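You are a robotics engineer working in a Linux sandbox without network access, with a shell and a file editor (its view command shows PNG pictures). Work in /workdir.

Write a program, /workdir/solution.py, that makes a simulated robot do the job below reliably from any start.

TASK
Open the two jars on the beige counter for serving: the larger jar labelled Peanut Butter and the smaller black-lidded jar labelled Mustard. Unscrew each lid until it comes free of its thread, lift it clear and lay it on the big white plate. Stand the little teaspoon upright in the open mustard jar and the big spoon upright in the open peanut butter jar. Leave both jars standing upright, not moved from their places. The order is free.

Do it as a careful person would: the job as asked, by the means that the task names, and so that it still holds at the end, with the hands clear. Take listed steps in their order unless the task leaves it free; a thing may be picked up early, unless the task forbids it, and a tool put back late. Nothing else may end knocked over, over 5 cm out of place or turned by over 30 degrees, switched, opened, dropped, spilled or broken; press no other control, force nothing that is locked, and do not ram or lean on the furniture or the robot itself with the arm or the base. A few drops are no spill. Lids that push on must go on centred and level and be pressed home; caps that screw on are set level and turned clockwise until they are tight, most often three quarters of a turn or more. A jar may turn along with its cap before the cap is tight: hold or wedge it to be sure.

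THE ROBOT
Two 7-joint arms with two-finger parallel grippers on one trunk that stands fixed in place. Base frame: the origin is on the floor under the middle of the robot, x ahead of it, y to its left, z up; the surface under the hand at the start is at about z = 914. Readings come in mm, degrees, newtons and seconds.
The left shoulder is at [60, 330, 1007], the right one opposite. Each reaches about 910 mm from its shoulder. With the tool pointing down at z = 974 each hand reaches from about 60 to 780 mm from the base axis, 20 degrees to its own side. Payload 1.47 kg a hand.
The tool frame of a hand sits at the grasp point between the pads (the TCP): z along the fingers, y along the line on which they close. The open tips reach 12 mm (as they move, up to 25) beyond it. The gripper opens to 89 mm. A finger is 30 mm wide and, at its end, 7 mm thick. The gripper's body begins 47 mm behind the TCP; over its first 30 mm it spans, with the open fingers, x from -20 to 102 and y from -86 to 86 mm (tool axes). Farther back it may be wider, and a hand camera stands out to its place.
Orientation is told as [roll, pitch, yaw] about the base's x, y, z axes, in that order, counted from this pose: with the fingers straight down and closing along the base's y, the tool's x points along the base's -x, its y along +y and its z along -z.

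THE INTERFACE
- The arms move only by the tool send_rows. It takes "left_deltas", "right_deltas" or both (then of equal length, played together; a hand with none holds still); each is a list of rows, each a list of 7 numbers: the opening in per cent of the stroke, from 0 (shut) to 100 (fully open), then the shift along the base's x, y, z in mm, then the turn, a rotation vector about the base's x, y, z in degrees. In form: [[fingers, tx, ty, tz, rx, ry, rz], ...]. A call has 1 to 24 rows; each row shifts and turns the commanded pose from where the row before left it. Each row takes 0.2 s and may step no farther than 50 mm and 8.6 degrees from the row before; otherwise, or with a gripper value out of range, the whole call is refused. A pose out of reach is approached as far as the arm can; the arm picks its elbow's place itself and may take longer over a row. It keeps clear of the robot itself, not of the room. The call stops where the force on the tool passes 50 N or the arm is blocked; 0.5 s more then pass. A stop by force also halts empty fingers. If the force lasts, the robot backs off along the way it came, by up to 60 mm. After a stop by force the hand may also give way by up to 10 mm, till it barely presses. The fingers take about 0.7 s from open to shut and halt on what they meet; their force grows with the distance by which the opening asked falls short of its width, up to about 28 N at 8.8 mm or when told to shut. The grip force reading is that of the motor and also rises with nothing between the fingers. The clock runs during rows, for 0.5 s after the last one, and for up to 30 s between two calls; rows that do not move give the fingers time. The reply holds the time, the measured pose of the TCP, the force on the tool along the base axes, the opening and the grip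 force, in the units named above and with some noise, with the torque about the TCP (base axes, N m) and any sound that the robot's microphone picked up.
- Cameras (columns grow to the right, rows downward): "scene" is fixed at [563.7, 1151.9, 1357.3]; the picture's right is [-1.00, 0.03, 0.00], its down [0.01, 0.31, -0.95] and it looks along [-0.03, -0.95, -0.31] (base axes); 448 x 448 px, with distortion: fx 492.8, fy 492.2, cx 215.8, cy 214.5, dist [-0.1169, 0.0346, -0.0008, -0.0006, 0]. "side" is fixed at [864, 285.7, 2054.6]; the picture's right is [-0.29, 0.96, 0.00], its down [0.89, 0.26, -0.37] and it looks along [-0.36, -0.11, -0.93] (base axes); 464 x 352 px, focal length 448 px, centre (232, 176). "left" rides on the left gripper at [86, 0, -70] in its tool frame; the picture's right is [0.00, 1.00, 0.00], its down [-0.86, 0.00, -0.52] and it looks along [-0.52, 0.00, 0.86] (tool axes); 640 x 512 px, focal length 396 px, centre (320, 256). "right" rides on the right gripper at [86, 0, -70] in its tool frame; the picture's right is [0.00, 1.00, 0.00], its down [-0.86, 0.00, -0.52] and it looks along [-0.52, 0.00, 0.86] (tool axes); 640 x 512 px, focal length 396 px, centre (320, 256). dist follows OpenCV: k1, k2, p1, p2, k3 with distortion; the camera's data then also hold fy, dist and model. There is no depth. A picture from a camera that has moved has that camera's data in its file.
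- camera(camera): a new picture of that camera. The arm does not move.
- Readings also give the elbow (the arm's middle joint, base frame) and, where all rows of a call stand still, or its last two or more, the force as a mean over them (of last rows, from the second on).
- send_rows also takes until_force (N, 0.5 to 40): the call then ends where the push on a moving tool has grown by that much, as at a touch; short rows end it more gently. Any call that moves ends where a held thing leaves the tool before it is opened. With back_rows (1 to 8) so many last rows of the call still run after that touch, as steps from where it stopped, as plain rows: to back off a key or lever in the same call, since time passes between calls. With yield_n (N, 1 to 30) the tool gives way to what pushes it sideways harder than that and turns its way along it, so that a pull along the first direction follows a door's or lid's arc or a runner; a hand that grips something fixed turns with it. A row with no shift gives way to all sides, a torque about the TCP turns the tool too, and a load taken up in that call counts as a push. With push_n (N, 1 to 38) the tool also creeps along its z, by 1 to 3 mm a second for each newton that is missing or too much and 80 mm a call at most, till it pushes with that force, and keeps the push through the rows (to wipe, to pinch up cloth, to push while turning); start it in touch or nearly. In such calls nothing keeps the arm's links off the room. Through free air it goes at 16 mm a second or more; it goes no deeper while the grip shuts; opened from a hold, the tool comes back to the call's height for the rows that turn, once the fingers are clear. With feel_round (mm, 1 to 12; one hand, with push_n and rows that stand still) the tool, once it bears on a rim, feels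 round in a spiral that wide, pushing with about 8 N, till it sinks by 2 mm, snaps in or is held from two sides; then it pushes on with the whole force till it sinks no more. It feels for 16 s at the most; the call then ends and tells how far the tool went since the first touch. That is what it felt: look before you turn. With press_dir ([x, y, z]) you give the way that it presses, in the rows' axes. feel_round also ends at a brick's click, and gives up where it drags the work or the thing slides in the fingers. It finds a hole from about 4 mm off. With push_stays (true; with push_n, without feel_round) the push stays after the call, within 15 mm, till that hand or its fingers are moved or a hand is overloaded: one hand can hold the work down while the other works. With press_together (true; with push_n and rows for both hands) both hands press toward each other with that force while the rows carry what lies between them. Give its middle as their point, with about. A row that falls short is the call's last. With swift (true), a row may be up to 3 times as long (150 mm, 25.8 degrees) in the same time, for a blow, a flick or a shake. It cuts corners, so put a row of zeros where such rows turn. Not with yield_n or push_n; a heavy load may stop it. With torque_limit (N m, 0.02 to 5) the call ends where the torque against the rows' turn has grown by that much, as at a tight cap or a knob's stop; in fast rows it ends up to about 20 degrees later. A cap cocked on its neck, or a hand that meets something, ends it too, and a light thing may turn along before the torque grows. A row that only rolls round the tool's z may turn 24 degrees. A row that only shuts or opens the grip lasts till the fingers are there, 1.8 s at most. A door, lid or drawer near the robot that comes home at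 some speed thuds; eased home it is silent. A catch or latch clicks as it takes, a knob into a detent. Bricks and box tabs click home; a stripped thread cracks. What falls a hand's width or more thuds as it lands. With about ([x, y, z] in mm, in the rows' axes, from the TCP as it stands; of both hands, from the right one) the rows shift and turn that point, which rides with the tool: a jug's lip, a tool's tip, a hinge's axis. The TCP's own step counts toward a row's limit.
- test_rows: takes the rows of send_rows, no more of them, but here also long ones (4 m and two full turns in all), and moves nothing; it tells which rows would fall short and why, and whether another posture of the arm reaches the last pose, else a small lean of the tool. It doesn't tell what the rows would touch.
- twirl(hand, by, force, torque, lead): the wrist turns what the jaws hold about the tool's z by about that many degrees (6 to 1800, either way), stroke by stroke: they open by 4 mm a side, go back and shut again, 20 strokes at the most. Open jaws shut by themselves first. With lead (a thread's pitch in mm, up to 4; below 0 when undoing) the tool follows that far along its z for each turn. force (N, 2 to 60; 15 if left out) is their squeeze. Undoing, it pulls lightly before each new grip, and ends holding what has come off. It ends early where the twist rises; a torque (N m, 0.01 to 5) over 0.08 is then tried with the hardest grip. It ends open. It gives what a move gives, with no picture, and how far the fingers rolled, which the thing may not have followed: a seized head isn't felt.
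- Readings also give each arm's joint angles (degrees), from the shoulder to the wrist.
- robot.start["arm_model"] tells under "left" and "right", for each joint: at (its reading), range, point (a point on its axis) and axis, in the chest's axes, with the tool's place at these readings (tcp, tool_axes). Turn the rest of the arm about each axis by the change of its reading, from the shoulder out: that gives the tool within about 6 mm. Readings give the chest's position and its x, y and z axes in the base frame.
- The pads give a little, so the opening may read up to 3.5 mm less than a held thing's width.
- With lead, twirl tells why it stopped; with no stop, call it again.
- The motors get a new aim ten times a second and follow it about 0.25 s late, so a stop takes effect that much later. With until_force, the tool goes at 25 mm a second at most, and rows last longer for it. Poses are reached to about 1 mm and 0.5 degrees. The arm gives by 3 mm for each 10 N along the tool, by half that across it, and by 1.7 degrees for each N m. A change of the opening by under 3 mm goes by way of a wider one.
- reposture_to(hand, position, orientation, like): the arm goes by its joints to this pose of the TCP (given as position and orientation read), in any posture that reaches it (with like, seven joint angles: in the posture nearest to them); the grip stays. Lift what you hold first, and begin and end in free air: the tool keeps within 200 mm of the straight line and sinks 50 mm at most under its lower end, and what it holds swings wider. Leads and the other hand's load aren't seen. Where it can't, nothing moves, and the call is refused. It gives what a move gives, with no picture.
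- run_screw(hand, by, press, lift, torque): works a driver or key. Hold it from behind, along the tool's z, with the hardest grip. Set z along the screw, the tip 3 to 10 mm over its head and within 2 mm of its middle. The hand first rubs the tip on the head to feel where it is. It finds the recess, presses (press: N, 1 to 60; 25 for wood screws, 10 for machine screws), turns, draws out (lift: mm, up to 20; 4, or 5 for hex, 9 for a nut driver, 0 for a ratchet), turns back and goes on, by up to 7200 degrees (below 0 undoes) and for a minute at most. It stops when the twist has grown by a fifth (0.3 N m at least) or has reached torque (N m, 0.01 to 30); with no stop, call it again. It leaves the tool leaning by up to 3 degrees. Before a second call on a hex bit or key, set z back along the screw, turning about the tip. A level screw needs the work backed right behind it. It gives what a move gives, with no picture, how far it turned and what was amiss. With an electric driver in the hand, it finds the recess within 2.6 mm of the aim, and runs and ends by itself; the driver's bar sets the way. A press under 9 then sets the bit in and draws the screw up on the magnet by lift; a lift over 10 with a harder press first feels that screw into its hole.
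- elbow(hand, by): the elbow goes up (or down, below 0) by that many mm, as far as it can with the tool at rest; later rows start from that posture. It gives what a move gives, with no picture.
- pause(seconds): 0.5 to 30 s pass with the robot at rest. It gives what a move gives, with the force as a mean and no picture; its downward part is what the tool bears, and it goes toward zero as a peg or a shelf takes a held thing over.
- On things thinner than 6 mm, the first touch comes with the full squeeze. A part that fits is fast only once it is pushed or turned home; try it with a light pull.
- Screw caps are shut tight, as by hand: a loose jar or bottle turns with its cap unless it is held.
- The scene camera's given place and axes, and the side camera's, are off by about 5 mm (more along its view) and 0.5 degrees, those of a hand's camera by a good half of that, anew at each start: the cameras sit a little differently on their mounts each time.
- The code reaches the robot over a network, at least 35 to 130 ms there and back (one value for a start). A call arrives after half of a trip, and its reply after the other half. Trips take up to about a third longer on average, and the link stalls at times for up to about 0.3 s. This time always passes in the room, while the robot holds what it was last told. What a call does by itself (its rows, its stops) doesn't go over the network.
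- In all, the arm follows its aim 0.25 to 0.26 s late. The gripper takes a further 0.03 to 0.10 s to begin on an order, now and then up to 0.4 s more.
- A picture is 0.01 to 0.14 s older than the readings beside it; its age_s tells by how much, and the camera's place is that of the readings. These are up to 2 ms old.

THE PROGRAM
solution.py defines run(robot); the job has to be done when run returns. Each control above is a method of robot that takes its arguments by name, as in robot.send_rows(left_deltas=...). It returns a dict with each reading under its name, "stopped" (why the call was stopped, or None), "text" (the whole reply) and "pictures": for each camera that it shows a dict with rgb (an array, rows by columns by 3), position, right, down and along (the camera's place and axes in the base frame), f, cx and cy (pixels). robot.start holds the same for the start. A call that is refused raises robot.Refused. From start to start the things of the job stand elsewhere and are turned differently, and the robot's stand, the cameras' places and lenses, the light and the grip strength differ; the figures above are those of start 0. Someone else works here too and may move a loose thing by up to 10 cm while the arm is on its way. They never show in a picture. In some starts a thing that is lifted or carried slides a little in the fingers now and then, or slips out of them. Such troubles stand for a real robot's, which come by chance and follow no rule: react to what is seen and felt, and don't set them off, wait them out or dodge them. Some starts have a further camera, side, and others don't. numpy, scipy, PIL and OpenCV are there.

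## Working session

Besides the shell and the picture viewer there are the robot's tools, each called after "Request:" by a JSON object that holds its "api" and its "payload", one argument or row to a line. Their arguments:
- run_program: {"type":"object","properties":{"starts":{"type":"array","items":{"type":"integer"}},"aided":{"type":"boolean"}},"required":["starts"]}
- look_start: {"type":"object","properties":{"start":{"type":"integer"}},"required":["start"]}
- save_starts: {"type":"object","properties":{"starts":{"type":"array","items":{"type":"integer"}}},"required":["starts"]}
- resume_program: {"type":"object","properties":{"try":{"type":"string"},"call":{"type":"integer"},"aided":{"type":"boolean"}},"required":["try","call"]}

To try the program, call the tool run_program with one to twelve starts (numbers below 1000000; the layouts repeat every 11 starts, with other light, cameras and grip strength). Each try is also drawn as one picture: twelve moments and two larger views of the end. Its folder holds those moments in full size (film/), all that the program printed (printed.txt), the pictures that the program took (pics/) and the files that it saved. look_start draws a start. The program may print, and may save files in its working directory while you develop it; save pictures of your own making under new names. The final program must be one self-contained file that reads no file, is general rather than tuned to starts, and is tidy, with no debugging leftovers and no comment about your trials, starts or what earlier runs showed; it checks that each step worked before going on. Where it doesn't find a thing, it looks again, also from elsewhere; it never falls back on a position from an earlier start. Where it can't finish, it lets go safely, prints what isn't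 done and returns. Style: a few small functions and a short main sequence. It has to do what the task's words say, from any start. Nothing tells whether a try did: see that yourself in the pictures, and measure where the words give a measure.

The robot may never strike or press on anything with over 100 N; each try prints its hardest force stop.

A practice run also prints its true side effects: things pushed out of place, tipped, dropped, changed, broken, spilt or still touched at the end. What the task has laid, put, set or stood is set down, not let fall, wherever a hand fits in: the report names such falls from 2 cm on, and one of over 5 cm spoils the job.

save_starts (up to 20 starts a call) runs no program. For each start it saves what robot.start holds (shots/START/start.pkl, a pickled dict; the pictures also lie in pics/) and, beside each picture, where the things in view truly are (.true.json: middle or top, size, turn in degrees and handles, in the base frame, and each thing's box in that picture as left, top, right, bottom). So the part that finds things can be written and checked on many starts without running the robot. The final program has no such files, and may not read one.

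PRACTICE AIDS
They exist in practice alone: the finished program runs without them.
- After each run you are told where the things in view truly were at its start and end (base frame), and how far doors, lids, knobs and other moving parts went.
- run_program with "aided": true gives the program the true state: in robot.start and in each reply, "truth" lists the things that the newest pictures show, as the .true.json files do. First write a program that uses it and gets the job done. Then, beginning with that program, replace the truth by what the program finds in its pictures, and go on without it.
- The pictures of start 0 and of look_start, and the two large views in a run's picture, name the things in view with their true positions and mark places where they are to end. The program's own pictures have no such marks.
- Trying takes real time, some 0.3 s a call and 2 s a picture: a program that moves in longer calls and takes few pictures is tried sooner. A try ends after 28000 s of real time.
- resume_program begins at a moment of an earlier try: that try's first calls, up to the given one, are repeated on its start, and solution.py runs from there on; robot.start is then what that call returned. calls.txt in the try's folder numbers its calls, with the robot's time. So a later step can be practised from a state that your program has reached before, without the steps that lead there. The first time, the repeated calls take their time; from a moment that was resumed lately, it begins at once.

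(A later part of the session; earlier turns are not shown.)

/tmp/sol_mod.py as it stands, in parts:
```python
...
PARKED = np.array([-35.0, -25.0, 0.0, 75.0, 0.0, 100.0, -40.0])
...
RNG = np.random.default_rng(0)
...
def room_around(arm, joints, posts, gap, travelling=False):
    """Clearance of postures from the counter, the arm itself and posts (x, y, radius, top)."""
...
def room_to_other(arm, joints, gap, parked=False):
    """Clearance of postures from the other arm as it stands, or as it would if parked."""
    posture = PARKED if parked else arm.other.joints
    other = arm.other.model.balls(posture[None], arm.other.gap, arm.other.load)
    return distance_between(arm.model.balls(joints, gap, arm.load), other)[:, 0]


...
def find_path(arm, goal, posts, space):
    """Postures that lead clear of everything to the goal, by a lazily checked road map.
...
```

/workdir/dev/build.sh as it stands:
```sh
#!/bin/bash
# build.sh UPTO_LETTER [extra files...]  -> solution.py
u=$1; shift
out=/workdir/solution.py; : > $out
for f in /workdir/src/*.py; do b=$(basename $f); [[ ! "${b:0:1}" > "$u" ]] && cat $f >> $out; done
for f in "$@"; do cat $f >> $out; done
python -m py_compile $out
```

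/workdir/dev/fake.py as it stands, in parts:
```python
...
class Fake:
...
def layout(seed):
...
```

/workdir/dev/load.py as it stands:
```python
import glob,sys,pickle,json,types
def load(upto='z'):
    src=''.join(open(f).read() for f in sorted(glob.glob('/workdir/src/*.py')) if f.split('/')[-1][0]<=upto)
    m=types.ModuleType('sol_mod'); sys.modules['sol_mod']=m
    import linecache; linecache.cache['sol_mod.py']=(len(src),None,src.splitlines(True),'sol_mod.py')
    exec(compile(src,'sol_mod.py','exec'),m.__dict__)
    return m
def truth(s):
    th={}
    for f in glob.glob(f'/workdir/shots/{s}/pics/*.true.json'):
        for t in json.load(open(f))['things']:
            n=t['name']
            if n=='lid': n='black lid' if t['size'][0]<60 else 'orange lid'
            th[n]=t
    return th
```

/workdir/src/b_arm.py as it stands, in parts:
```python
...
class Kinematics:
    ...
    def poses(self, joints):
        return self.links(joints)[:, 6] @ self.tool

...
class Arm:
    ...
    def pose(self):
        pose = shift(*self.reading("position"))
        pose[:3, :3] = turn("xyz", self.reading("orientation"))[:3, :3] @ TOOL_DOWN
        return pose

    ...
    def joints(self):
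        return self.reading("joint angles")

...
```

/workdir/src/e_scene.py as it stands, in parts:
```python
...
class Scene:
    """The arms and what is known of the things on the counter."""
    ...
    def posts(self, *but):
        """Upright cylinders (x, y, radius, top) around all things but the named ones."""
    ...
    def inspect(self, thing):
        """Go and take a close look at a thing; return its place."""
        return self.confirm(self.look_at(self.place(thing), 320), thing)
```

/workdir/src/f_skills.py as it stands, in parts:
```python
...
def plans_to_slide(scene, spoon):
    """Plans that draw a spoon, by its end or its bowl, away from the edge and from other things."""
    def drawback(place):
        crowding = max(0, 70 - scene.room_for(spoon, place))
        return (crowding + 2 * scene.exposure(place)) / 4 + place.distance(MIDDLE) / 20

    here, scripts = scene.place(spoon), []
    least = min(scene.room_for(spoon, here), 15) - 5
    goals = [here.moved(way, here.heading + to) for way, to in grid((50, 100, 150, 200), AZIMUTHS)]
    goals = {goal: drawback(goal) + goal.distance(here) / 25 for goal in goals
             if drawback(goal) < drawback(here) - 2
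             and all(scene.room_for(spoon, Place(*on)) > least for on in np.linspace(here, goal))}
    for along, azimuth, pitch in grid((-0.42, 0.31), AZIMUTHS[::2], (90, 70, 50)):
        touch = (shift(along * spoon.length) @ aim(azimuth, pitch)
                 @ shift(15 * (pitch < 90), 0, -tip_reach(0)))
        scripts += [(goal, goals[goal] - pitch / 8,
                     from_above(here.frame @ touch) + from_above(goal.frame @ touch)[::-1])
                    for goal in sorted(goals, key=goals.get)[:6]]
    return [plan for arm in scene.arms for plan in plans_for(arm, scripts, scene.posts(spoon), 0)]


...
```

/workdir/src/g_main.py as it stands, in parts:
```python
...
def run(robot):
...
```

```bash
cd /workdir; cat src/d_see.py
```

```text
# ---------------------------------------------------------------- seeing

# Outlines of round things: each is the silhouette of some level rings (radius, height).
RINGS = {
    MUSTARD.lid: [[(25, 1), (23.7, 10)]],
    PEANUT.lid: [[(36.5, 1), (36, 18)]],
    MUSTARD: [[(19, 84)], [(28.5, 53)]],
    PEANUT: [[(30.5, 84)], [(38.5, 12), (33, 107)]],
    PLATE: [[(135, 24)], [(78, 7)]],
    SHAKER: [[(21.5, 0), (16.5, 75)]]}
# One side (along, across, height) of a lying spoon that is 189 long: half handle, half bowl.
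SPOON_SIDE = np.array([(-95, 0, 2), (-92, 5.5, 1), (-68, 5.5, 1), (-45, 5, 3), (-22, 4, 8),
                       (0, 3, 12), (15, 2.5, 14), (30, 3.5, 14), (37, 11, 13), (46, 17, 12),
                       (59, 20, 12), (74, 18, 12), (87, 12.5, 12), (94, 4, 13), (94.5, 0, 13)])
# Edges of a fully open finger that stand out in the picture, in the tool frame.
FINGER_EDGES = np.array([[(14, 47.5, 11.2), (14, 51.5, 11.2)], [(9, 44.5, 11.2), (-12, 44.5, 11.2)],
                         [(-15.2, 44.5, 7), (-15.2, 44.5, -19)], [(14, 52.2, 9), (14, 52.2, -5)]])
# Things that look alike, in the order in which they are sought, with the least score that counts.
KINDS = (((PLATE,), 0.07), ((MUSTARD.lid, PEANUT.lid), 0.3), (JARS, 0.17),
         ((MUSTARD.spoon, PEANUT.spoon), 0.28), ((SHAKER,), 0.28))
COUNTER_GRID = range(250, 1050, 4), range(-850, 850, 4)


def grid(*axes):
    return np.stack(np.meshgrid(*axes, indexing="ij"), -1).reshape(-1, len(axes)).astype(float)


def pieces(starts, ends, count):
    """Lines and their mirror images in y, cut into short ones: (start or end, line, xyz)."""
    points = np.linspace(starts, ends, count + 1, axis=1)[:, :, None] * [(1, 1, 1), (1, -1, 1)]
    return np.stack([points[:, :-1], points[:, 1:]]).reshape(2, -1, 3)


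def top_rated(score, candidates, count):
    chunks = np.array_split(candidates, 1 + len(candidates) // 2000)
    return candidates[np.argsort(-np.concatenate([score(chunk) for chunk in chunks]))[:count]]


def refine(score, candidates, free, step):
    """The best of the candidates with its score, its free entries improved in shrinking steps."""
    moves = grid(*[range(-2, 3) if is_free else [0] for is_free in free])
    while step > 0.2:
        winners = top_rated(partial(score, step=step), candidates, 6)
        step /= 2
        candidates = np.unique((winners[:, None] + moves * step).reshape(-1, len(free)), axis=0)
    return winners[0], score(winners[:1], step=2 * step)[0]


def overall(views):
    """Mean of the values (picture, candidate, point) in sight; too few of them count against it."""
    seen = np.isfinite(views).sum(0)
    means = np.nansum(views, 0) / np.maximum(seen, 1)
    return means.sum(1) / np.maximum((seen > 0).sum(1), 0.6 * seen.shape[1])


def edge_field(levels):
    """Thin ridges along the edges, as vectors with twice the angle of the gradient."""
    down, right = np.gradient(levels, axis=(0, 1))
    doubled = ((right + 1j * down) ** 2).mean(2)
    doubled /= cv2.dilate(np.abs(doubled), np.ones((5, 5))) + 0.04 ** 2
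    return np.dstack([doubled.real, doubled.imag])


def tints(levels):
    """Images, from 0 to 1, of how well the colours suit the counter and the things on it."""
    usual = np.float32(np.percentile(levels, 70, axis=(0, 1)))
    red, green, blue = cv2.split(levels - usual)
    images = {"counter": np.minimum(4 * red + 3, 2 - 8 * np.abs(red - blue)),
              MUSTARD.lid: (-red - 0.4) / 0.7,
              PEANUT.lid: np.minimum(red - blue - 0.2, 5 * (red - green))}
    lit = np.where(blue[..., None] > -0.5, levels, usual)
    ground = cv2.medianBlur(np.uint8(np.exp(lit) - 11.5), 81)
    red, _, blue = cv2.split(levels - np.log(np.float32(ground) + 12))
    steel = np.linalg.norm([1.4 * red, 5 * (blue - red), *np.gradient(7 * red)], axis=0) - 0.3
    images |= dict.fromkeys([MUSTARD.spoon, PEANUT.spoon, SHAKER], steel)
    return {thing: image.clip(0, 1) for thing, image in images.items()}


class Picture:
    """What a hand's camera sees: edges, tints and how deep the view is free of the robot."""

    def __init__(self, arm):
        arm.rest()
        shot = arm.robot.camera(camera=arm.side)["pictures"][arm.side]
        lens = np.array([(shot["f"], 0, shot["cx"]), (0, shot["f"], shot["cy"]), (0, 0, 1)])
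        self.matrix = lens @ [shot["right"], shot["down"], shot["along"]]
        self.position = np.array(shot["position"], float)
        self.focal, self.centre = shot["f"], (shot["cx"], shot["cy"])
        levels = cv2.GaussianBlur(np.log(np.float32(shot["rgb"]) + 12), (0, 0), 0.9)
        self.tints, self.fields = tints(levels), {0: edge_field(levels)}
        self.free_depth = np.full(levels.shape[:2], np.inf, np.float32)
        if arm.gap > OPEN - 1 and arm.camera_fit[1] < 0.4:
            arm.camera_fit = max(arm.camera_fit, self.fit_to_fingers(arm), key=lambda fit: fit[1])
        self.position += arm.pose[:3, :3] @ arm.camera_fit[0]
        self.mask_out(arm)
        self.mask_out(arm.other)

    def fit_to_fingers(self, arm):
        """How far the camera sits off its nominal place on the hand, and the score of that."""
        def score(offsets, step):
            lines = pieces(*FINGER_EDGES.swapaxes(0, 1), 8)[:, None] - offsets[:, None]
            return overall([self.alignment(apply(arm.pose, lines), max(3 * step, 1))])

        return refine(score, grid(range(-10, 11), range(-7, 8), range(-14, 15)), (1, 1, 1), 1)

    def mask_out(self, arm):
        centres, radii = arm.model.balls(arm.joints[None], arm.gap, arm.load)
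        centres = centres[0] - self.position
        rows, columns = self.free_depth.shape
        pixels = grid(range(2, rows, 4), range(2, columns, 4), [1])[:, (1, 0, 2)]
        rays = np.linalg.solve(self.matrix, pixels.T)
        tangents = (centres ** 2).sum(1, keepdims=True) - (radii[:, None] + 2) ** 2
        hits = centres @ rays / np.linalg.norm(rays, axis=0) > np.sqrt(np.abs(tangents))
        depths = np.where(hits & (tangents > 0), centres @ self.matrix[2, :, None], np.inf).min(0)
        depths = depths.reshape(rows // 4, -1).repeat(4, 0).repeat(4, 1)
        np.minimum(self.free_depth, depths, out=self.free_depth)

    def project(self, points):
        """Columns, rows and depths of points (candidate, point, xyz)."""
        matrix = np.column_stack([self.matrix, -self.matrix @ self.position])
        columns, rows, depths = cv2.split(cv2.transform(np.float32(points), matrix))
        depths = np.maximum(depths, 1)
        return columns / depths, rows / depths, depths

    def sample(self, image, points):
        """The channels of an image where the points show in it, NaN for those out of sight."""
        *pixels, depths = self.project(points)
        in_sight = depths < cv2.remap(self.free_depth, *pixels, cv2.INTER_NEAREST)
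        return np.where(in_sight, cv2.split(cv2.remap(image, *pixels, cv2.INTER_LINEAR)), np.nan)

    def edges(self, blur):
        if blur not in self.fields:
            self.fields[blur] = cv2.GaussianBlur(self.fields[0], (0, 0), blur)
        return self.fields[blur]

    def alignment(self, lines, blur):
        """For short lines, from -1 to 1: how clearly an edge runs along each."""
        right, down, _ = np.subtract(self.project(lines[1]), self.project(lines[0]))
        cosine, sine = self.sample(self.edges(blur), lines.mean(0))
        along = cosine * (down ** 2 - right ** 2) - 2 * sine * right * down
        return along / (down ** 2 + right ** 2 + 1e-6)


def placed(points, places):
    """A thing's points (..., point, xyz) at each of its places (x, y, height, heading)."""
    x, y, height, heading = places.T[..., None]
    flat = (points[..., None, :, :2] @ (1, 1j)) * np.exp(1j * np.radians(heading)) + x + 1j * y
    return np.stack([flat.real, flat.imag, COUNTER + height + points[..., None, :, 2]], -1)


def outline(thing, places, camera, every=1, swell=0):
    """Short lines along the outline that a thing at each of the places shows to a camera."""
    if isinstance(thing, Spoon):
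        outward = np.cross((0, 0, 1), np.gradient(SPOON_SIDE, axis=0))
        outward /= np.linalg.norm(outward, axis=1, keepdims=True)
        side = SPOON_SIDE * thing.length / 189 + swell * outward
        side[:, 1] = side[:, 1].clip(0)
        return placed(pieces(side[:-1], side[1:], 2)[:, ::every], places)
    circle = np.array([[direction(azimuth + half) for azimuth in range(0, 360, 9 * every)]
                       for half in (-3, 3)])[:, None]
    toward = (camera - places[:, :3]) @ circle.mean(0)[0].T
    below = camera[2] - COUNTER - places[:, 2, None, None]
    lines = []
    for rings in map(np.array, RINGS[thing]):
        outermost = rings[np.argmax((rings[:, 0] - toward[..., None]) / (below - rings[:, 1]), 2)]
        lines.append(circle * (outermost[..., :1] + swell) + outermost[..., 1:] * (0, 0, 1))
    return np.concatenate(lines, 2) + places[:, None, :3] + (0, 0, COUNTER)


def agreement(picture, thing, places, step, every):
    """How well edges and tints agree with each line of the outlines, give or take a step."""
    columns, rows, _ = picture.project(places[:, None, :3] + (0, 0, COUNTER))
    off_centre = np.hypot(columns - picture.centre[0], rows - picture.centre[1])[:, 0]
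    near = off_centre <= max(1.2 * picture.focal, off_centre.min())
    lines = partial(outline, thing, places[near], picture.position, every)
    blur = max(0.6 * step, 0.5) * picture.focal / (picture.position[2] - COUNTER)
    values = picture.alignment(lines(), max(blur, 0.8))
    if thing in picture.tints:
        inner, outer = (picture.sample(picture.tints[thing], lines(swell).mean(0))[0]
                        for swell in (-2 - step, 3 + step))
        values = (values + inner - outer) / 2
    result = np.full((len(places), values.shape[1]), np.nan)
    result[near] = values
    return result


def likeness(pictures, thing, places, step, every=1):
    """How well the pictures agree with a thing being at each of the places."""
    views = [agreement(picture, thing, places, step, every) for picture in pictures]
    if isinstance(thing, Spoon):
        quarters = [overall(half[..., side::2])
                    for half in np.split(np.array(views), 2, axis=2) for side in (0, 1)]
        return np.clip(quarters, 0.01, 1).prod(0) ** 0.25
    return overall(views)


def fit(pictures, thing, candidates):
    """The place, near one of the candidates, that suits the pictures best, with its score."""
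    free = (1, 1, 0, isinstance(thing, Spoon))
    place, _ = refine(partial(likeness, pictures, thing), candidates, free, 3)
    return Place(*place.tolist()), likeness(pictures, thing, place[None], 2)[0]


def search(pictures, thing, places):
    """Like fit, for very many places; a spoon is sought by its bowl and may head anywhere."""
    if isinstance(thing, Spoon):
        def blob(spots):
            rings = [placed(np.array([radius * direction(azimuth) for azimuth in range(0, 360, 40)])
                            + (0, 0, 8), spots) for radius in (thing.length / 20, thing.length / 5)]
            inner, outer = (overall([each.sample(each.tints[thing], ring)[0] for each in pictures])
                            for ring in rings)
            return inner - outer

        behind = [(*direction(angle) * -thing.length / 3, angle) for angle in range(0, 360, 4)]
        places = (top_rated(blob, places, 600)[:, None] + behind).reshape(-1, 4)
    rough = partial(likeness, pictures, thing, step=4, every=5)
    return fit(pictures, thing, top_rated(rough, places, 1500))


def find_edges(pictures):
    """Lines (a, b, c) round as much of the counter as shows; on it a x + b y + c is below 0."""
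    points = grid(*COUNTER_GRID, [COUNTER]).reshape(*map(len, COUNTER_GRID), 3)
    bare = np.any([each.sample(each.tints["counter"], points)[0] > 0.5 for each in pictures], 0)
    bare = cv2.erode(np.uint8(bare), np.ones((9, 9)), borderValue=0)
    patches = cv2.findContours(bare, cv2.RETR_EXTERNAL, cv2.CHAIN_APPROX_SIMPLE)[0]
    if max(map(cv2.contourArea, patches), default=0) < 1000:
        raise Trouble("the counter is not to be seen")
    columns, rows = max(patches, key=cv2.contourArea)[:, 0].T
    return ConvexHull(points[rows, columns, :2]).equations


def margin(edges, places):
    """How far places lie from the nearest edge of the counter, below 0 beyond it."""
    return -(np.array(places)[..., :2] @ edges[:, :2].T + edges[:, 2]).max(-1)


def search_area(thing, spots, found):
    """Those spots that no found thing takes up, at the heights at which a thing may be there."""
    for other, place in found.items():
        if other != PLATE or thing in (*JARS, SHAKER):
            balls = move_balls(place.frame, other.balls())
            spots = spots[(cdist(spots[:, :2], balls[:, :2]) > balls[:, 3] + 8).all(1)]
        else:
            heights = np.interp(cdist(spots[:, :2], [place[:2]]), (WELL_RADIUS, PLATE.radius),
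                                (WELL_FLOOR, PLATE.height - 5), right=0)
            spots = spots + heights * (0, 0, 1, 0)
    seated = [spots * (1, 1, 0, 0) + (0, 0, jar.lid_seat, 0) for jar in JARS if jar.lid == thing]
    return np.vstack([spots, *seated])


def find_all(pictures, edges, wanted):
    """The places of those wanted things that show; of look-alikes the clearest is taken first."""
    spots, found = grid(*COUNTER_GRID, [0], [0]), {}
    spots = spots[margin(edges, spots) > -1]
    for kind, least in KINDS:
        while missing := [thing for thing in kind if thing in wanted and thing not in found]:
            fits = {thing: search(pictures, thing, search_area(thing, spots, found))
                    for thing in missing}
            thing = max(fits, key=lambda thing: fits[thing][1])
            place, score = fits[thing]
            if score < least:
                break
            found[thing] = place
            found |= {jar: Place(*place[:2]) for jar in JARS
                      if (thing, place.height) == (jar.lid, jar.lid_seat)}
    return found


def find_near(picture, thing, place):
    """The exact place of a thing that should be at about this one, or None if it is not there."""
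    headings = range(-20, 21, 4) if isinstance(thing, Spoon) else [0]
    around = grid(range(-24, 25, 3), range(-24, 25, 3), [0], headings)
    found, score = fit([picture], thing, around + place)
    least = next(least for kind, least in KINDS if thing in kind)
    return found if score > least and found.distance(place) < 22 else None


def handles(jar, place):
    """Short lines along each way in which a spoon's handle may rise from a jar's rim."""
    feet, leans = np.hsplit(grid(*[range(-33, 34, 3)] * 2, *[np.linspace(-0.8, 0.8, 21)] * 2), 2)
    on_rim = np.abs(np.hypot(*feet.T) - jar.lid.radius + 9.5) < 6.5
    fits = on_rim & (np.hypot(*(feet - 0.6 * jar.height * leans).T) < jar.radius)
    feet, ways = np.insert(feet[fits], 2, jar.height, 1), np.insert(leans[fits], 2, 1, 1)
    ways /= np.linalg.norm(ways, axis=1, keepdims=True)
    points = feet[:, None] + ways[:, None] * np.linspace([8], [jar.spoon.length / 3 + 4], 13)
    return apply(place.frame, np.stack([points[:, :-1], points[:, 1:]]))


def is_standing(pictures, jar, place):
    """Whether a handle rises from a jar: clearly in a lone picture, else the same one in two."""
    def scores(picture, lines):
        quarters = np.nan_to_num(picture.alignment(lines, 2)).reshape(-1, 4, 3).mean(2)
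        return quarters.clip(0.01).prod(1) ** 0.25

    chunks = np.array_split(handles(jar, place), 4, axis=1)
    views = [np.concatenate([scores(picture, lines) for lines in chunks]) for picture in pictures]
    return np.sort(views, 0)[-2:].min(0).max() > (0.125 if len(pictures) > 1 else 0.25)
```

```bash
cd /workdir; ls runs | tail -12; cat dev/trace.py; cat dev/e8.py; for d in runs/046*; do echo $d; head -c 5000 $d/printed.txt; done
```

```text
040_start109
040_start110
041_start102
041_start103
041_start108
042_start103
043_start9
044_start9
045_start9
046_start3
046_start4
046_start6
# ---- practice only: tracing
import time, os
def _short(v):
    if isinstance(v,Plan): return f'<{v.arm.side} {[np.round(c).tolist() if not isinstance(c,tuple) or isinstance(c,Place) else c for c in v.choice]} merit {v.merit:.1f}>'+(_short(v.partner) if v.partner else '')
    if isinstance(v,(Round,Spoon)): return v.name
    if isinstance(v,Hold): return 'hold '+v.thing.name
    if isinstance(v,Place): return str(np.round(v).tolist())
    if isinstance(v,Arm): return v.side
    if isinstance(v,str): return v
    if isinstance(v,(tuple,list)) and v and isinstance(v[0],Plan): return _short(max(v,key=lambda p:p.merit))
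    return ''
_RD={}
def _wrap(name):
    f=globals()[name]
    def g(*a,**k):
        t=time.process_time()
        try: r=f(*a,**k)
        except Exception as e:
            print(f"[{_RD['r']['time']:.0f}] {name} {' '.join(map(_short,a))} !! {e!r}",flush=True); raise
        arm=[x for x in a if isinstance(x,Arm)]
        print(f"[{_RD['r']['time']:.0f}] {name} {' '.join(filter(None,map(_short,a)))} -> {_short(r)} cpu {time.process_time()-t:.1f}",(f"z {arm[0].pose[2,3]:.1f} gap {arm[0].gap}" if arm else ''),flush=True); return r
    globals()[name]=g
for _n in 'plan_unscrewing take_lid stand_spoon pick_up put_down shift_spoon set_aside slide_spoon look_into'.split(): _wrap(_n)
_send=Arm.send
def _send2(self,rows,**k):
    s=_send(self,rows,**k)
    if s and 'as much as was asked' not in s: print('   STOP',self.side,s,self.reading('position'))
    if 0 and abs(sum(r[6] for r in rows))>40 and self.opening==0 and np.abs(self.reading('moment')).max()>.25: print('   stroke M',self.reading('moment'),'F',self.reading('wrist_force'),'gap',self.gap,[(t['name'][:4],t['yaw'],t['centre']) for t in self.readings.get('truth',[]) if t['name'][:3] in('lid','mus','pea') and math.dist(t['centre'][:2],self.pose[:2,3])<40])
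    return s
Arm.send=_send2
_swing=Arm.swing
def _swing2(self,q):
    try: _swing(self,q)
    except self.robot.Refused as e: print('   REFUSED',self.side); raise
    if np.abs(self.joints-q).max()>16: print('   swing off',self.side,q.round(),(self.joints-q).round())
Arm.swing=_swing2
_init=Scene.__init__
def _init2(self,robot):
    if 'arm_model' not in robot.start: robot.start.update(ST0)
    _init(self,robot); _RD['r']=self.arms[0].readings
Scene.__init__=_init2
_st=swing_through
def swing_through(arm,a,b):
    _st(arm,a,b)
    if b[3]>=FOLDED and np.abs(arm.joints-b).max()>8: print('   folded',arm.side,a.round(),b.round(),'off',(arm.joints-b).round())
_ptj=plans_to_jar
def plans_to_jar(scene,jar,arm):
    r=_ptj(scene,jar,arm)
    if arm.hold and r and r[0].merit<-8: print('   to jar',_short(r[0]),r[0].joints[0].round(),r[0].joints[-1].round())
    return r


# ---- practice only: puts each spoon against its jar before the program proper goes for it
def crowd(scene, jar):
    spoon = jar.spoon; here = scene.inspect(spoon); at = scene.inspect(jar); scripts = []
    for side in (-90, 90):
        for off in (-15, 0, 15):
            goal = at.moved(jar.radius + 9, here.heading + side).moved(off, here.heading)._replace(heading=here.heading)
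            if any(scene.room_for(spoon, Place(*on)) < -4 for on in np.linspace(here, goal)): continue
            for along, azimuth, pitch in grid((-0.42, 0.31), AZIMUTHS[::2], (90, 70, 50)):
                touch = shift(along * spoon.length) @ aim(azimuth, pitch) @ shift(15 * (pitch < 90), 0, -tip_reach(0))
                scripts.append((goal, -pitch / 8 + abs(off) / 3, from_above(here.frame @ touch) + from_above(goal.frame @ touch)[::-1]))
    slide_spoon(scene, spoon, best([p for arm in scene.arms for p in plans_for(arm, scripts, scene.posts(spoon), 0)], 'crowd'))
_pursue = pursue
def pursue(scene, work, is_done, jar):
    if work == work_on_spoon and not is_done(scene, jar):
        attempt(scene, crowd, jar)
        print('CROWDED', np.round(scene.places.get(jar.spoon, 0)), np.round(scene.place(jar)))
    _pursue(scene, work, is_done, jar)
runs/046_start3
   REFUSED left
   survey 6 teasp:1 big s:2 peanu:2 musta:1 shake:1 plate:2 black:1 orang:2
[32] plan_unscrewing mustard jar -> <left [300, 35] merit -52.4><right [100, 16] merit -16.6> cpu 5.3 
[161] put_down left [838.0, 198.0, 6.0, 30.0] ->  cpu 0.3 z 1037.5 gap 88.5
[161] plan_unscrewing peanut butter jar -> <left [105, 105] merit -18.8><right [110, 10] merit -9.3> cpu 4.8 
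   REFUSED left
   REFUSED left
[274] put_down left [764.0, 185.0, 6.0, 180.0] ->  cpu 0.4 z 1032.2 gap 87.1
Trouble: there is no way to crowd
CROWDED [ 418. -319.    0.   36.] [ 641. -175.    0.    0.]
   survey 22 teasp:1 big s:2 peanu:3 musta:2 shake:1 plate:2 black:2 orang:1
[368] slide_spoon teaspoon <left [503.0, -135.0, 0.0, 35.0] merit -10.1> ->  cpu 1.1 
   near 24 teaspoon err [2.2 1.4 0.  0.4] was off 0
[392] pick_up  <right [504.0, -141.0, 0.0, 36.0] merit -7.5> hold teaspoon !! Trouble('the right hand has no proper hold of the teaspoon')
Trouble: the right hand has no proper hold of the teaspoon
   survey 31 teasp:1 big s:2 peanu:3 musta:2 shake:1 plate:2 black:3 orang:2
[470] slide_spoon teaspoon <right [514.0, -87.0, 0.0, 38.0] merit -2.2> ->  cpu 0.8 
[496] pick_up <right [508.0, -95.0, 0.0, 39.0] merit -12.9> hold teaspoon ->  cpu 0.9 
[500] stand_spoon  mustard jar right !! Trouble('the right arm was stopped: stopped (right hand): the held thing left the tool; the commanded pose is now the measured one')
Trouble: the right arm was stopped: stopped (right hand): the held thing left the tool; the commanded pose is now the measured one
   survey 40 teasp:1 big s:2 peanu:3 musta:2 shake:1 plate:2 black:2 orang:1
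   near 41 teaspoon err [-5.6 -2.5  0.  -0.5] was off 1
[578] pick_up <right [480.0, -152.0, 0.0, 20.0] merit -13.0> hold teaspoon ->  cpu 0.5 
   REFUSED right
[613] stand_spoon mustard jar right ->  cpu 4.3 z 1056.5 gap 88.8
   near 45 big spoon err None was off 45
[649] slide_spoon  big spoon <left [540.0, 349.0, 0.0, 11.0] merit -1.5> !! Trouble('the big spoon is not where it was taken to be')
Trouble: the big spoon is not where it was taken to be
CROWDED [540. 349.   0.  11.] [549. 302.   0.   0.]
   survey 52 orang:2 big s:2 musta:1 shake:1 plate:2 black:3 peanu:3
[724] pick_up <left [520.0, 390.0, 0.0, 40.0] merit -12.7><left [510, 480, 0.0, 40.0] merit -7.2> hold big spoon ->  cpu 0.6 
[734] put_down left [510.0, 480.0, 0.0, 40.0] ->  cpu 0.4 z 1033.7 gap 88.3
[734] shift_spoon peanut butter jar ->  cpu 2.9 
[757] pick_up <left [510.0, 480.0, 0.0, 41.0] merit -2.6> hold big spoon ->  cpu 0.6 
[783] stand_spoon peanut butter jar left ->  cpu 1.7 z 1078.0 gap 88.6
   survey 64 orang:2 musta:2 shake:1 plate:3 black:2 peanu:3
The job is done.
runs/046_start4
   survey 6 plate:1 big s:1 orang:1 shake:1 peanu:1 musta:1 teasp:1 black:1
[27] plan_unscrewing mustard jar -> <left [255, 45] merit -35.6><right [70, 24] merit -14.0> cpu 6.4 
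[146] put_down left [897.0, 280.0, 6.0, 345.0] ->  cpu 0.3 z 1037.9 gap 88.7
[146] plan_unscrewing peanut butter jar -> <left [285, 45] merit -50.6><right [110, 24] merit -26.6> cpu 4.0 
[250] put_down left [847.0, 226.0, 6.0, 30.0] ->  cpu 0.3 z 1034.0 gap 87.3
   near 16 teaspoon err None was off 136
[293] slide_spoon  teaspoon <right [524.0, 62.0, 0.0, 12.0] merit 2.3> !! Trouble('the teaspoon is not where it was taken to be')
Trouble: the teaspoon is not where it was taken to be
CROWDED [524.  62.   0.  12.] [530. 103.   0.   0.]
   survey 23 plate:1 big s:1 orang:2 shake:1 peanu:1 musta:1 teasp:1 black:1
   STOP right stopped in row 3 (right hand): the held thing left the tool; the commanded pose is now the measured one [588.2 -40.9 954.1]
[365] pick_up  <right [620.0, -35.0, 0.0, 13.0] merit -2.3> hold teaspoon !! Trouble('the right hand did not get through: stopped in row 3 (right hand): the held thing left the tool; the commanded pose is now the measured one')
Trouble: the right hand did not get through: stopped in row 3 (right hand): the held thing left the tool; the commanded pose is now the measured one
   survey 31 plate:1 big s:1 orang:2 shake:1 peanu:1 musta:1 teasp:1 black:0
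[443] pick_up <left [608.0, -14.0, 0.0, 31.0] merit -2.6> hold teaspoon ->  cpu 0.4 
[469] stand_spoon mustard jar left ->  cpu 1.1 z 1055.3 gap 88.7
Trouble: there is no way to crowd
CROWDED [521. 456.   0. 270.] [565. 267.   0.   0.]
   survey 42 plate:1 big s:1 orang:2 shake:1 peanu:1 musta:1 black:0
[549] pick_up <left [520.0, 456.0, 0.0, 270.0] merit -1.4> hold big spoon ->  cpu 0.5 
[577] stand_spoon peanut butter jar left ->  cpu 1.5 z 1079.7 gap 88.5
   survey 51 plate:0 shake:1 orang:2 peanu:0 musta:1 black:1
The job is done.
runs/046_start6
   survey 6 teasp:3 shake:2 orang:1 musta:1 plate:1 big s:0 black:1 peanu:1
[30] plan_unscrewing mustard jar -> <left [285, 60] merit -27.2><right [110, 16] merit -16.8> cpu 5.4 
[154] put_down left [729.0, 45.0, 6.0, 330.0] ->  cpu 0.3 z 1039.3 gap 88.4
[154] plan_unscrewing peanut butter jar -> <left [15, 105] merit -19.5><right [10, 10] merit -11.9> cpu 5.5 
[271] put_down left [706.0, 115.0, 6.0, 105.0] ->  cpu 0.3 z 1031.5 gap 87.3
   near 16 teaspoon err None was off 229
[310] slide_spoon  teaspoon <right [488.0, -145.0, 0.0, 77.0] merit -5.3> !! Trouble('the teaspoon is not where it was taken to be')
Trouble: the teaspoon is not where it was taken to be
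CROWDED [ 488. -145.    0.   77.] [ 454. -122.    0.    0.]
   survey 23 teasp:4 shake:2 orang:0 musta:2 plate:1 big s:0 black:2 peanu:1
[384] pick_up <right [710.0, -212.0, 0.0, 78.0] merit -1.8> hold teaspoon ->  cpu 0.5 
[410] stand_spoon mustard jar right ->  cpu 1.2 z 1057.1 gap 88.6
   near 28 big spoon err None was off 27
[449] slide_spoon  big spoon <left [526.0, 239.0, 0.0, 342.0] merit 3.5> !! Trouble('the big spoon is not where it was taken to be')
Trouble: the big spoon is not where it was taken to be
CROWDED [526. 239.   0. 342.] [511. 193.   0.   0.]
   survey 35 shake:2 orang:1 musta:2 plate:1 big s:1 black:2 peanu:0
[522] pick_up  <left [530.0, 264.0, 0.0, -1.0] merit -26.3><left [570, 300, 0.0, -46.0] merit -7.0> hold big spoon !! Trouble('the left hand has no proper hold of the big spoon')
[522] shift_spoon  peanut butter jar  !! Trouble('the left hand has no proper hold of the big spoon')
Trouble: the left hand has no proper hold of the big spoon
   survey 43 shake:0 orang:1 musta:1 plate:1 big s:1 black:1 peanu:1
[592] pick_up <left [531.0, 263.0, 0.0, 12.0] merit -26.1><left [570, 300, 0.0, -33.0] merit -6.7> hold big spoon ->  cpu 0.5 
[604] put_down left [570.0, 300.0, 0.0, -33.0] ->  cpu 0.3 z 1032.0 gap 88.9
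[604] shift_spoon peanut butter jar ->  cpu 2.9 
[626] pick_up <left [570.0, 301.0, 0.0, -30.0] merit -1.9> hold big spoon ->  cpu 0.4 
[655] stand_spoon peanut butter jar left ->  cpu 2.1 z 1080.2 gap 88.9
   survey 55 shake:2 orang:0 musta:2 plate:1 black:2 peanu:0
The job is done.
```

```bash
cd /workdir; ls runs/046_start6; grep -n "push_n" runs/046_start*/calls.txt | cut -c1-400 | head -20
```

```text
calls.txt
film
film.png
log.pkl
pics
printed.txt
solution.py
```

```bash
cd /workdir; sed -n 1,5p runs/046_start6/calls.txt | cut -c1-300; wc -l runs/046_start6/calls.txt; cat dev/logpics.py | head -60; awk '$0 ~ /(28[0-9]|29[0-9]|30[0-9])\./' runs/046_start6/calls.txt | head -30 | cut -c1-200
```

```text
1 1.2 s pause
2 2.3 s pause
3 6.2 s reposture_to
4 7.0 s send_rows
5 8.2 s pause
358 runs/046_start6/calls.txt
# ---- practice only: logs the pictures and compares what was found with the truth, if there is one
import pickle, inspect
LOG=[]
def truth_places(truth):
    out={}
    for t in truth:
        n=t['name']; c=t['centre']
        if n=='lid':
            jar=MUSTARD if max(t['size'])<60 else PEANUT
            h=c[2]-COUNTER-jar.lid.height/2
            if h<130: out[jar.lid]=Place(c[0],c[1],jar.lid_seat if h>40 else 6 if h>3 else 0)
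        elif n in('spoon','teaspoon'):
            if abs(t['tilt']-90)>45 and COUNTER<c[2]<COUNTER+40: out[(PEANUT if n=='spoon' else MUSTARD).spoon]=Place(c[0],c[1],0,t['yaw'])
        else:
            k={'dinner plate':PLATE,'salt shaker':SHAKER,MUSTARD.name:MUSTARD,PEANUT.name:PEANUT}.get(n)
            if k: out[k]=Place(*c[:2])
    return out
_pinit=Picture.__init__
def _pinit2(self,arm):
    cam=arm.robot.camera; box={}
    class R:
        def __getattr__(s,k): return getattr(rob,k)
        def camera(s,camera): box['o']=cam(camera=camera); return box['o']
    rob=arm.robot; arm.robot=R()
    try: _pinit(self,arm)
    finally: arm.robot=rob
    o=box['o']; p=dict(o['pictures'][arm.side]); p['truth']=o.get('truth',[]); self.truth=truth_places(p['truth'])
    p['by']=[{'look_at':'look_down'}.get(f.function,f.function) for f in inspect.stack()[1:7] if f.function!='g'][:3]; p['side']=arm.side
    p['readings']={k:v for k,v in arm.readings.items() if k.startswith(('left_','right_','time'))}
    p['holds']={a.side:a.hold and (a.hold.thing.name,a.hold.grip,a.hold.width) for a in(arm,arm.other)}
    p['png']=cv2.imencode('.png',p.pop('rgb'))[1]; LOG.append(p)
    pickle.dump({'model':{k:arm.robot.start[k] for k in('arm_model','chest position')},'log':LOG},open('log.pkl','wb'))
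Picture.__init__=_pinit2
_fa,_fn=find_all,find_near
def find_all(pictures,edges,wanted):
    F=_fa(pictures,edges,wanted); T={}
    for p in pictures: T.update(p.truth)
    if T: print('   survey',len(LOG),' '.join(f"{t.name[:5]}:{'%.0f'%F[t].distance(T[t]) if t in F and t in T else 'FALSE' if t in F else 'MISSED' if t in T else '-'}" for t in wanted))
    else: print('   survey',len(LOG),' '.join(f"{t.name[:5]}:{np.round(F[t]).astype(int).tolist() if t in F else '-'}" for t in wanted))
    return F
def find_near(picture,thing,place):
    f=_fn(picture,thing,place); t=picture.truth.get(thing)
    if t and (f.distance(t)>2.5 if f else True): print('   near',len(LOG)-1,thing.name,'err',f and np.round(np.subtract(f,t),1),'was off',round(place.distance(t)))
    return f
145 280.7 s send_rows
146 283.6 s reposture_to
147 286.3 s reposture_to
148 287.9 s reposture_to
149 289.5 s send_rows
150 290.7 s pause
151 291.5 s send_rows
152 293.8 s send_rows
153 299.2 s send_rows
154 304.3 s send_rows
155 305.9 s send_rows
156 307.1 s reposture_to
157 308.6 s send_rows
158 309.8 s pause
159 309.9 s camera
```

```bash
cd /workdir; python - <<'E'
p='src/f_skills.py'; s=open(p).read()
s=s.replace('''    """Plans that draw a spoon, by its end or its bowl, away from the edge and from other things."""''','''    """Plans that draw a spoon, best by its bowl, away from the edge and from other things."""''')
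s=s.replace('''        scripts += [(goal, goals[goal] - pitch / 8,
''','''        scripts += [(goal, goals[goal] - pitch / 8 - 5 * along,
''')
open(p,'w').write(s)
E
dev/build.sh g; awk 'length>100' solution.py; python -m pyflakes solution.py 2>&1 | head; sed -n 1,200p dev/fake.py | head -120
```

```text
python3.13: No module named pyflakes
"""kinematic stand-in for the robot, to test the planning on many layouts"""
import sys,time,math,io,contextlib; sys.path.insert(0,'/workdir/dev')
from load import *
S=load('g'); import numpy as np
from scipy.spatial.transform import Rotation as Rot
ns=dict(S.__dict__); exec(open('/workdir/dev/aided.py').read(),ns); S.truth_places=ns['truth_places']
exec(open('/workdir/dev/trace.py').read(),S.__dict__)
class Fake:
    class Refused(Exception): pass
    def __init__(s,st,places):
        s.start=st; s.K={h:S.Kinematics(st,h) for h in('left','right')}; s.q={h:np.array(st[h+'_joint angles']) for h in s.K}
        s.cmd={h:s.K[h].poses(s.q[h][None])[0] for h in s.K}; s.gap={h:89. for h in s.K}; s.t=0; s.worst=99; s.high=0; s.lim=99; s.calls=0; s.places=places; s.near=min(374,min(p.x for p in places.values())-46)
    def out(s):
        s.calls+=1; d={'stopped':None,'time':s.t}
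        for h in s.K:
            P=s.K[h].poses(s.q[h][None])[0]
            d.update({h+'_position':P[:3,3],h+'_orientation':Rot.from_matrix(P[:3,:3]@S.TOOL_DOWN).as_euler('xyz',degrees=True),h+'_joint angles':s.q[h],h+'_finger_gap':s.gap[h],h+'_mean force':[0,0,0],h+'_finger_force':20,h+'_moment':[0,0,0],h+'_wrist_force':[0,0,0]})
        return d
    def check(s):
        d=S.distance_between(*[s.K[h].balls(s.q[h][None],s.gap[h]) for h in s.K])[0,0]; 
        if d<s.worst:
            import inspect; s.worst=d; s.where=[f'{f.function}:{f.lineno}' for f in inspect.stack()[2:9] if 'sol_mod' in f.filename][1:] if d<5 else getattr(s,'where','')
        for a in SC[-1].arms if SC else ():
            if a.hold: s.high=max(s.high,S.carried(a,s.K[a.side].poses(s.q[a.side][None]))[0,2]-914)
        for h in s.K:
            l=np.minimum(s.q[h]-s.K[h].limits[:,0],s.K[h].limits[:,1]-s.q[h]).min()
            if l<min(3,s.lim):
                import inspect; s.where=(h,s.q[h].round(),[f'{f.function}:{f.lineno}' for f in inspect.stack()[2:9] if 'sol_mod' in f.filename][1:])
            s.lim=min(s.lim,l)
    def send_rows(s,left_deltas=None,right_deltas=None,**k):
        h='left' if left_deltas else 'right'
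        for r in left_deltas or right_deltas:
            assert np.linalg.norm(r[1:4])<=50 and np.linalg.norm(r[4:])<=8.6 and 0<=r[0]<=100,r
            c=s.cmd[h].copy(); c[:3,3]+=r[1:4]; c[:3,:3]=Rot.from_rotvec(r[4:],degrees=True).as_matrix()@c[:3,:3]; s.cmd[h]=c
            s.q[h]=s.K[h].solve(s.q[h][None],c[None],3)[0][0]; s.t+=.2
            if r[0]>0: s.gap[h]=r[0]*.89
            s.check()
        s.t+=.6; return s.out()
    def reposture_to(s,hand,position,orientation,like):
        q0=s.q[hand]; s.t+=.6+np.abs(like-q0).max()/50
        for f in np.linspace(0,1,12): s.q[hand]=q0+(np.array(like)-q0)*f; s.check()
        s.cmd[hand]=s.K[hand].poses(s.q[hand][None])[0]; return s.out()
    def pause(s,seconds): s.t+=seconds; return s.out()
def close_on(arm,hold): arm.opening=0; arm.robot.gap[arm.side]=hold.width; arm.grip(0)
S.close_on=close_on
_feel=S.feel_to
S.feel_to=lambda arm,*poses,beyond=0,slack=4:_feel(arm,*poses,slack=slack)
def ttf(arm,lid,stroke):
    for i in range(5):
        if i: arm.grip(arm.gap+14); arm.glide(*stroke[::-1],spin=40)
        close_on(arm,lid); arm.glide(*stroke[1:],spin=30)
S.turn_till_free=ttf
S.Picture=lambda arm:arm
S.find_near=lambda p,t,place:place
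S.find_grip=lambda p,arm:arm.hold.grip
S.is_standing=lambda *a:True
SC=[]
_i=S.Scene.__init__
def ini(self,r): _i(self,r); SC.append(self)
S.Scene.__init__=ini
_sv=S.Scene.survey
def sv(self): self.old=dict(self.places); _sv(self)
S.Scene.survey=sv
NEAR={}
S.find_edges=lambda pics: np.array([(-1,0,pics[0].robot.near),(1,0,-1000),(0,1,-700),(0,-1,-700)],float)
S.find_all=lambda pics,edges,loose: SC[-1].old or {S.SHAKER:S.Place(2000,0)}|dict(pics[0].robot.places)
SHK={0:(682,-200),4:(850,-35)}
def layout(seed):
    s=seed%11; th=truth(s)
    if s+11<20: th.update({k:v for k,v in truth(s+11).items() if k not in th})
    P=S.truth_places(th.values())
    if s in SHK: P[S.SHAKER]=S.Place(*SHK[s])
    if seed>=11:
        rng=np.random.default_rng(seed); sc=S.Scene.__new__(S.Scene); sc.places=P; sc.standing=set(); sc.arms=()
        for k in rng.permutation(5)[:3]:
            t=[S.MUSTARD,S.PEANUT,S.PLATE,S.MUSTARD.spoon,S.PEANUT.spoon][k]
            for _ in range(30):
                n=P[t].moved(rng.uniform(30,100),rng.uniform(0,360),rng.uniform(-180,180) if k>2 else 0)
                if sc.room_for(t,n,getattr(t,'lid',None))>35 and 330<n.x<900:
                    P[t]=n
                    if k<2: P[t.lid]=n._replace(height=t.lid_seat)
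                    break
    return pickle.load(open(f'/workdir/shots/{seed%20}/start.pkl','rb')),P
if __name__=='__main__':
    import warnings; warnings.simplefilter('ignore')
    verbose='-v' in sys.argv
    for seed in [int(a) for a in sys.argv[1:] if a!='-v']:
        S.RNG=np.random.default_rng(seed); st,P=layout(seed); r=Fake(st,P); buf=io.StringIO(); t=time.process_time()
        with contextlib.redirect_stdout(buf):
            try: S.run(r)
            except S.Trouble as e: print('Trouble FINAL',e)
        sc=SC[-1]; txt=buf.getvalue()
        print('seed',seed,'lids',[sc.on_plate(j.lid) for j in S.JARS],'spoons',len(sc.standing),'time %.0f calls %d cpu %.0f armroom %.0f limit %.0f'%(r.t,r.calls,time.process_time()-t,r.worst,r.lim),r.where,'high %.0f'%r.high,'aside',txt.count('set_aside'),'shift',txt.count('shift_spoon'),dict(S.Counter(l[9:] for l in txt.splitlines() if l.startswith('Trouble'))),flush=True)
        if verbose: print({k.name:np.round(v).tolist() for k,v in P.items()}); print('\n'.join(l for l in txt.splitlines() if 'stroke' not in l))
```

```bash
cd /workdir; export OMP_NUM_THREADS=1 OPENBLAS_NUM_THREADS=1; (python dev/fake.py 0 1 2 3 4 5 > /tmp/f1.txt 2>&1 &  python dev/fake.py 6 7 8 9 10 > /tmp/f2.txt 2>&1; wait); cat /tmp/f1.txt /tmp/f2.txt | cut -c1-300
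python - <<'E'
import ast,re
s=open('/workdir/solution.py').read()
t=ast.parse(s)
names=[n.name for n in ast.walk(t) if isinstance(n,(ast.FunctionDef,ast.ClassDef))]
for n in t.body:
    if isinstance(n,ast.Assign):
        for x in ast.walk(n.targets[0]):
            if isinstance(x,ast.Name): names.append(x.id)
    if isinstance(n,(ast.Import,ast.ImportFrom)): names+= [a.asname or a.name for a in n.names]
print([n for n in names if len(re.findall(r'\b'+re.escape(n)+r'\b',s))<2])
E
```

```text
seed 0 lids [True, True] spoons 2 time 247 calls 145 cpu 28 armroom 16 limit 31  high 152 aside 0 shift 0 {}
seed 1 lids [True, True] spoons 2 time 264 calls 161 cpu 30 armroom 11 limit 28  high 152 aside 0 shift 1 {}
seed 2 lids [True, True] spoons 2 time 246 calls 145 cpu 28 armroom 15 limit 18  high 154 aside 0 shift 0 {}
seed 3 lids [True, True] spoons 2 time 260 calls 155 cpu 30 armroom 13 limit 9  high 154 aside 0 shift 0 {}
seed 4 lids [True, True] spoons 2 time 240 calls 140 cpu 24 armroom 8 limit 32  high 152 aside 0 shift 0 {}
seed 5 lids [True, True] spoons 2 time 264 calls 159 cpu 37 armroom 16 limit 24  high 157 aside 0 shift 1 {}
seed 6 lids [True, True] spoons 2 time 246 calls 144 cpu 31 armroom 16 limit 12  high 152 aside 0 shift 0 {}
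seed 7 lids [True, True] spoons 2 time 275 calls 160 cpu 44 armroom 16 limit 32  high 154 aside 0 shift 1 {}
seed 8 lids [True, True] spoons 2 time 291 calls 174 cpu 37 armroom 11 limit 15  high 152 aside 0 shift 1 {}
seed 9 lids [True, True] spoons 2 time 248 calls 149 cpu 30 armroom 12 limit 19  high 152 aside 0 shift 0 {}
seed 10 lids [True, True] spoons 2 time 263 calls 158 cpu 47 armroom 10 limit 13  high 463 aside 0 shift 1 {}
['run']
```

```bash
cd /workdir; export OMP_NUM_THREADS=1 OPENBLAS_NUM_THREADS=1; cat > /tmp/h.py <<'E'
import sys; sys.path.insert(0,'/workdir/dev'); sys.argv=['x']
import fake, numpy as np, inspect, warnings
warnings.simplefilter('ignore')
S=fake.S
ck=fake.Fake.check
def check(s):
    h=s.high; ck(s)
    if s.high>h and s.high>270: print('HIGH',round(s.high),{k:v.round() for k,v in s.q.items()},[f'{f.function}:{f.lineno}' for f in inspect.stack()[2:12] if 'sol_mod' in f.filename])
fake.Fake.check=check
S.RNG=np.random.default_rng(10); st,P=fake.layout(10); r=fake.Fake(st,P); S.run(r)
E
python /tmp/h.py | cut -c1-420
```

```text
[16] plan_unscrewing mustard jar -> <right [165, 45] merit -34.5><left [340, 24] merit -14.2> cpu 6.1 
HIGH 283 {'left': array([110.,  16., -20., 118., 101., -56., -54.]), 'right': array([-21.,  -5.,  16.,  79.,   1., 111., -95.])} ['swing:336', 'swing_through:552', 'travel:569', 'park:936', 'go_to:946', 'lay_lid:1219', 'work_on_lid:1228', 'attempt:1426']
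HIGH 318 {'left': array([110.,  16., -20., 118., 101., -56., -54.]), 'right': array([-24.,  -9.,  13.,  79.,   1., 109., -84.])} ['swing:336', 'swing_through:552', 'travel:569', 'park:936', 'go_to:946', 'lay_lid:1219', 'work_on_lid:1228', 'attempt:1426']
HIGH 354 {'left': array([110.,  16., -20., 118., 101., -56., -54.]), 'right': array([-27., -13.,  10.,  78.,   1., 106., -73.])} ['swing:336', 'swing_through:552', 'travel:569', 'park:936', 'go_to:946', 'lay_lid:1219', 'work_on_lid:1228', 'attempt:1426']
HIGH 390 {'left': array([110.,  16., -20., 118., 101., -56., -54.]), 'right': array([-30., -17.,   7.,  77.,   1., 104., -62.])} ['swing:336', 'swing_through:552', 'travel:569', 'park:936', 'go_to:946', 'lay_lid:1219', 'work_on_lid:1228', 'attempt:1426']
HIGH 427 {'left': array([110.,  16., -20., 118., 101., -56., -54.]), 'right': array([-32., -21.,   3.,  76.,   0., 102., -51.])} ['swing:336', 'swing_through:552', 'travel:569', 'park:936', 'go_to:946', 'lay_lid:1219', 'work_on_lid:1228', 'attempt:1426']
HIGH 463 {'left': array([110.,  16., -20., 118., 101., -56., -54.]), 'right': array([-35., -25.,   0.,  75.,   0., 100., -40.])} ['swing:336', 'swing_through:552', 'travel:569', 'park:936', 'go_to:946', 'lay_lid:1219', 'work_on_lid:1228', 'attempt:1426']
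[89] put_down right [836.0, -54.0, 6.0, 45.0] ->  cpu 0.1 z 1038.0 gap 89.0
[89] plan_unscrewing peanut butter jar -> <right [75, 60] merit -22.3><left [260, 10] merit -9.8> cpu 4.1 
[152] put_down right [774.0, -15.0, 6.0, 0.0] ->  cpu 0.1 z 1034.1 gap 89.0
[165] pick_up <right [732.0, -381.0, 0, 168.0] merit -10.3><right [630, -360, 0.0, 168.0] merit -6.7> hold teaspoon ->  cpu 0.2 
[173] put_down right [630.0, -360.0, 0.0, 168.0] ->  cpu 0.1 z 1032.0 gap 89.0
[173] shift_spoon mustard jar ->  cpu 5.2 
[189] pick_up <right [630, -360, 0.0, 168.0] merit -2.6> hold teaspoon ->  cpu 0.3 
   to jar <right [300, 1.0] merit -9.0> [ 34. -23.   3. 123. -31.  86. 101.] [ 50.  14.  29. 112. -55. 125. 142.]
[209] stand_spoon mustard jar right ->  cpu 1.3 z 1055.7 gap 89.0
[225] pick_up <left [640.0, 327.0, 0, 54.0] merit -5.0> hold big spoon ->  cpu 0.4 
[246] stand_spoon peanut butter jar left ->  cpu 1.4 z 1079.2 gap 89.0
The job is done.
```

```bash
cd /workdir; export OMP_NUM_THREADS=1 OPENBLAS_NUM_THREADS=1; cat > /tmp/h.py <<'E'
import sys,time; sys.path.insert(0,'/workdir/dev'); sys.argv=['x']
import fake, numpy as np, inspect, warnings
warnings.simplefilter('ignore')
S=fake.S
pk=S.Scene.park
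def park(self,arm):
    if arm.other.hold:
        st=S.RNG.bit_generator.state
        t=time.time(); r=[S.find_path(arm,S.PARKED,self.posts(),S.ALL_SPACE) for _ in range(12)]
        print('PARK',arm.side,arm.joints.round(),arm.other.joints.round(),[None if p is None else len(p) for p in r],(time.time()-t)/12)
        print(arm.pose[:3,3].round(),arm.other.pose[:3,3].round(),S.room_to_other(arm,arm.joints[None],arm.gap),S.room_around(arm,arm.joints[None],self.posts(),arm.gap,True),{k.name:np.round(v).tolist() for k,v in self.places.items()})
        print(arm.model.poses(S.PARKED[None])[0].round(1))
        S.RNG.bit_generator.state=st
    pk(self,arm)
S.Scene.park=park
S.RNG=np.random.default_rng(10); st,P=fake.layout(10); r=fake.Fake(st,P); S.run(r)
E
python /tmp/h.py | cut -c1-520
```

```text
[16] plan_unscrewing mustard jar -> <right [165, 45] merit -34.5><left [340, 24] merit -14.2> cpu 4.3 
PARK left [110.  16. -20. 118. 101. -56. -54.] [  -5.   18.   36.   85.    3.  124. -161.] [None, None, None, 4, None, None, 4, None, 4, 4, None, None] 7.892227609952291
[ 298. -126. 1044.] [ 375. -149. 1066.] [48.21683048] [50.99906224] {'shaker': [2000.0, 0.0, 0.0, 0.0], 'peanut butter jar': [486.0, 204.0, 0.0, 0.0], 'plate': [807.0, -20.0, 0.0, 0.0], 'mustard jar': [367.0, -151.0, 0.0, 0.0], 'teaspoon': [732.0, -381.0, 0.0, 168.0], 'big spoon': [640.0, 327.0, 0.0, 54.0], 'orange lid': [486.0, 204.0, 93.0, 0.0]}
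[[ 9.0000e-01 -0.0000e+00  4.0000e-01  3.2670e+02]
 [-1.0000e-01 -9.0000e-01  3.0000e-01  5.1670e+02]
 [ 4.0000e-01 -3.0000e-01 -9.0000e-01  1.3985e+03]
 [ 0.0000e+00  0.0000e+00  0.0000e+00  1.0000e+00]]
[89] put_down right [836.0, -54.0, 6.0, 45.0] ->  cpu 0.1 z 1038.0 gap 89.0
[89] plan_unscrewing peanut butter jar -> <right [75, 60] merit -22.3><left [260, 10] merit -9.8> cpu 3.8 
[152] put_down right [774.0, -15.0, 6.0, 0.0] ->  cpu 0.1 z 1034.1 gap 89.0
[165] pick_up <right [732.0, -381.0, 0, 168.0] merit -10.3><right [630, -360, 0.0, 168.0] merit -6.7> hold teaspoon ->  cpu 0.2 
[173] put_down right [630.0, -360.0, 0.0, 168.0] ->  cpu 0.1 z 1032.0 gap 89.0
[173] shift_spoon mustard jar ->  cpu 5.7 
[189] pick_up <right [630, -360, 0.0, 168.0] merit -2.6> hold teaspoon ->  cpu 0.3 
   to jar <right [300, 1.0] merit -9.0> [ 34. -23.   3. 123. -31.  86. 101.] [ 50.  14.  29. 112. -55. 125. 142.]
[209] stand_spoon mustard jar right ->  cpu 1.6 z 1055.7 gap 89.0
[225] pick_up <left [640.0, 327.0, 0, 54.0] merit -5.0> hold big spoon ->  cpu 0.4 
[246] stand_spoon peanut butter jar left ->  cpu 1.6 z 1079.2 gap 89.0
The job is done.
```

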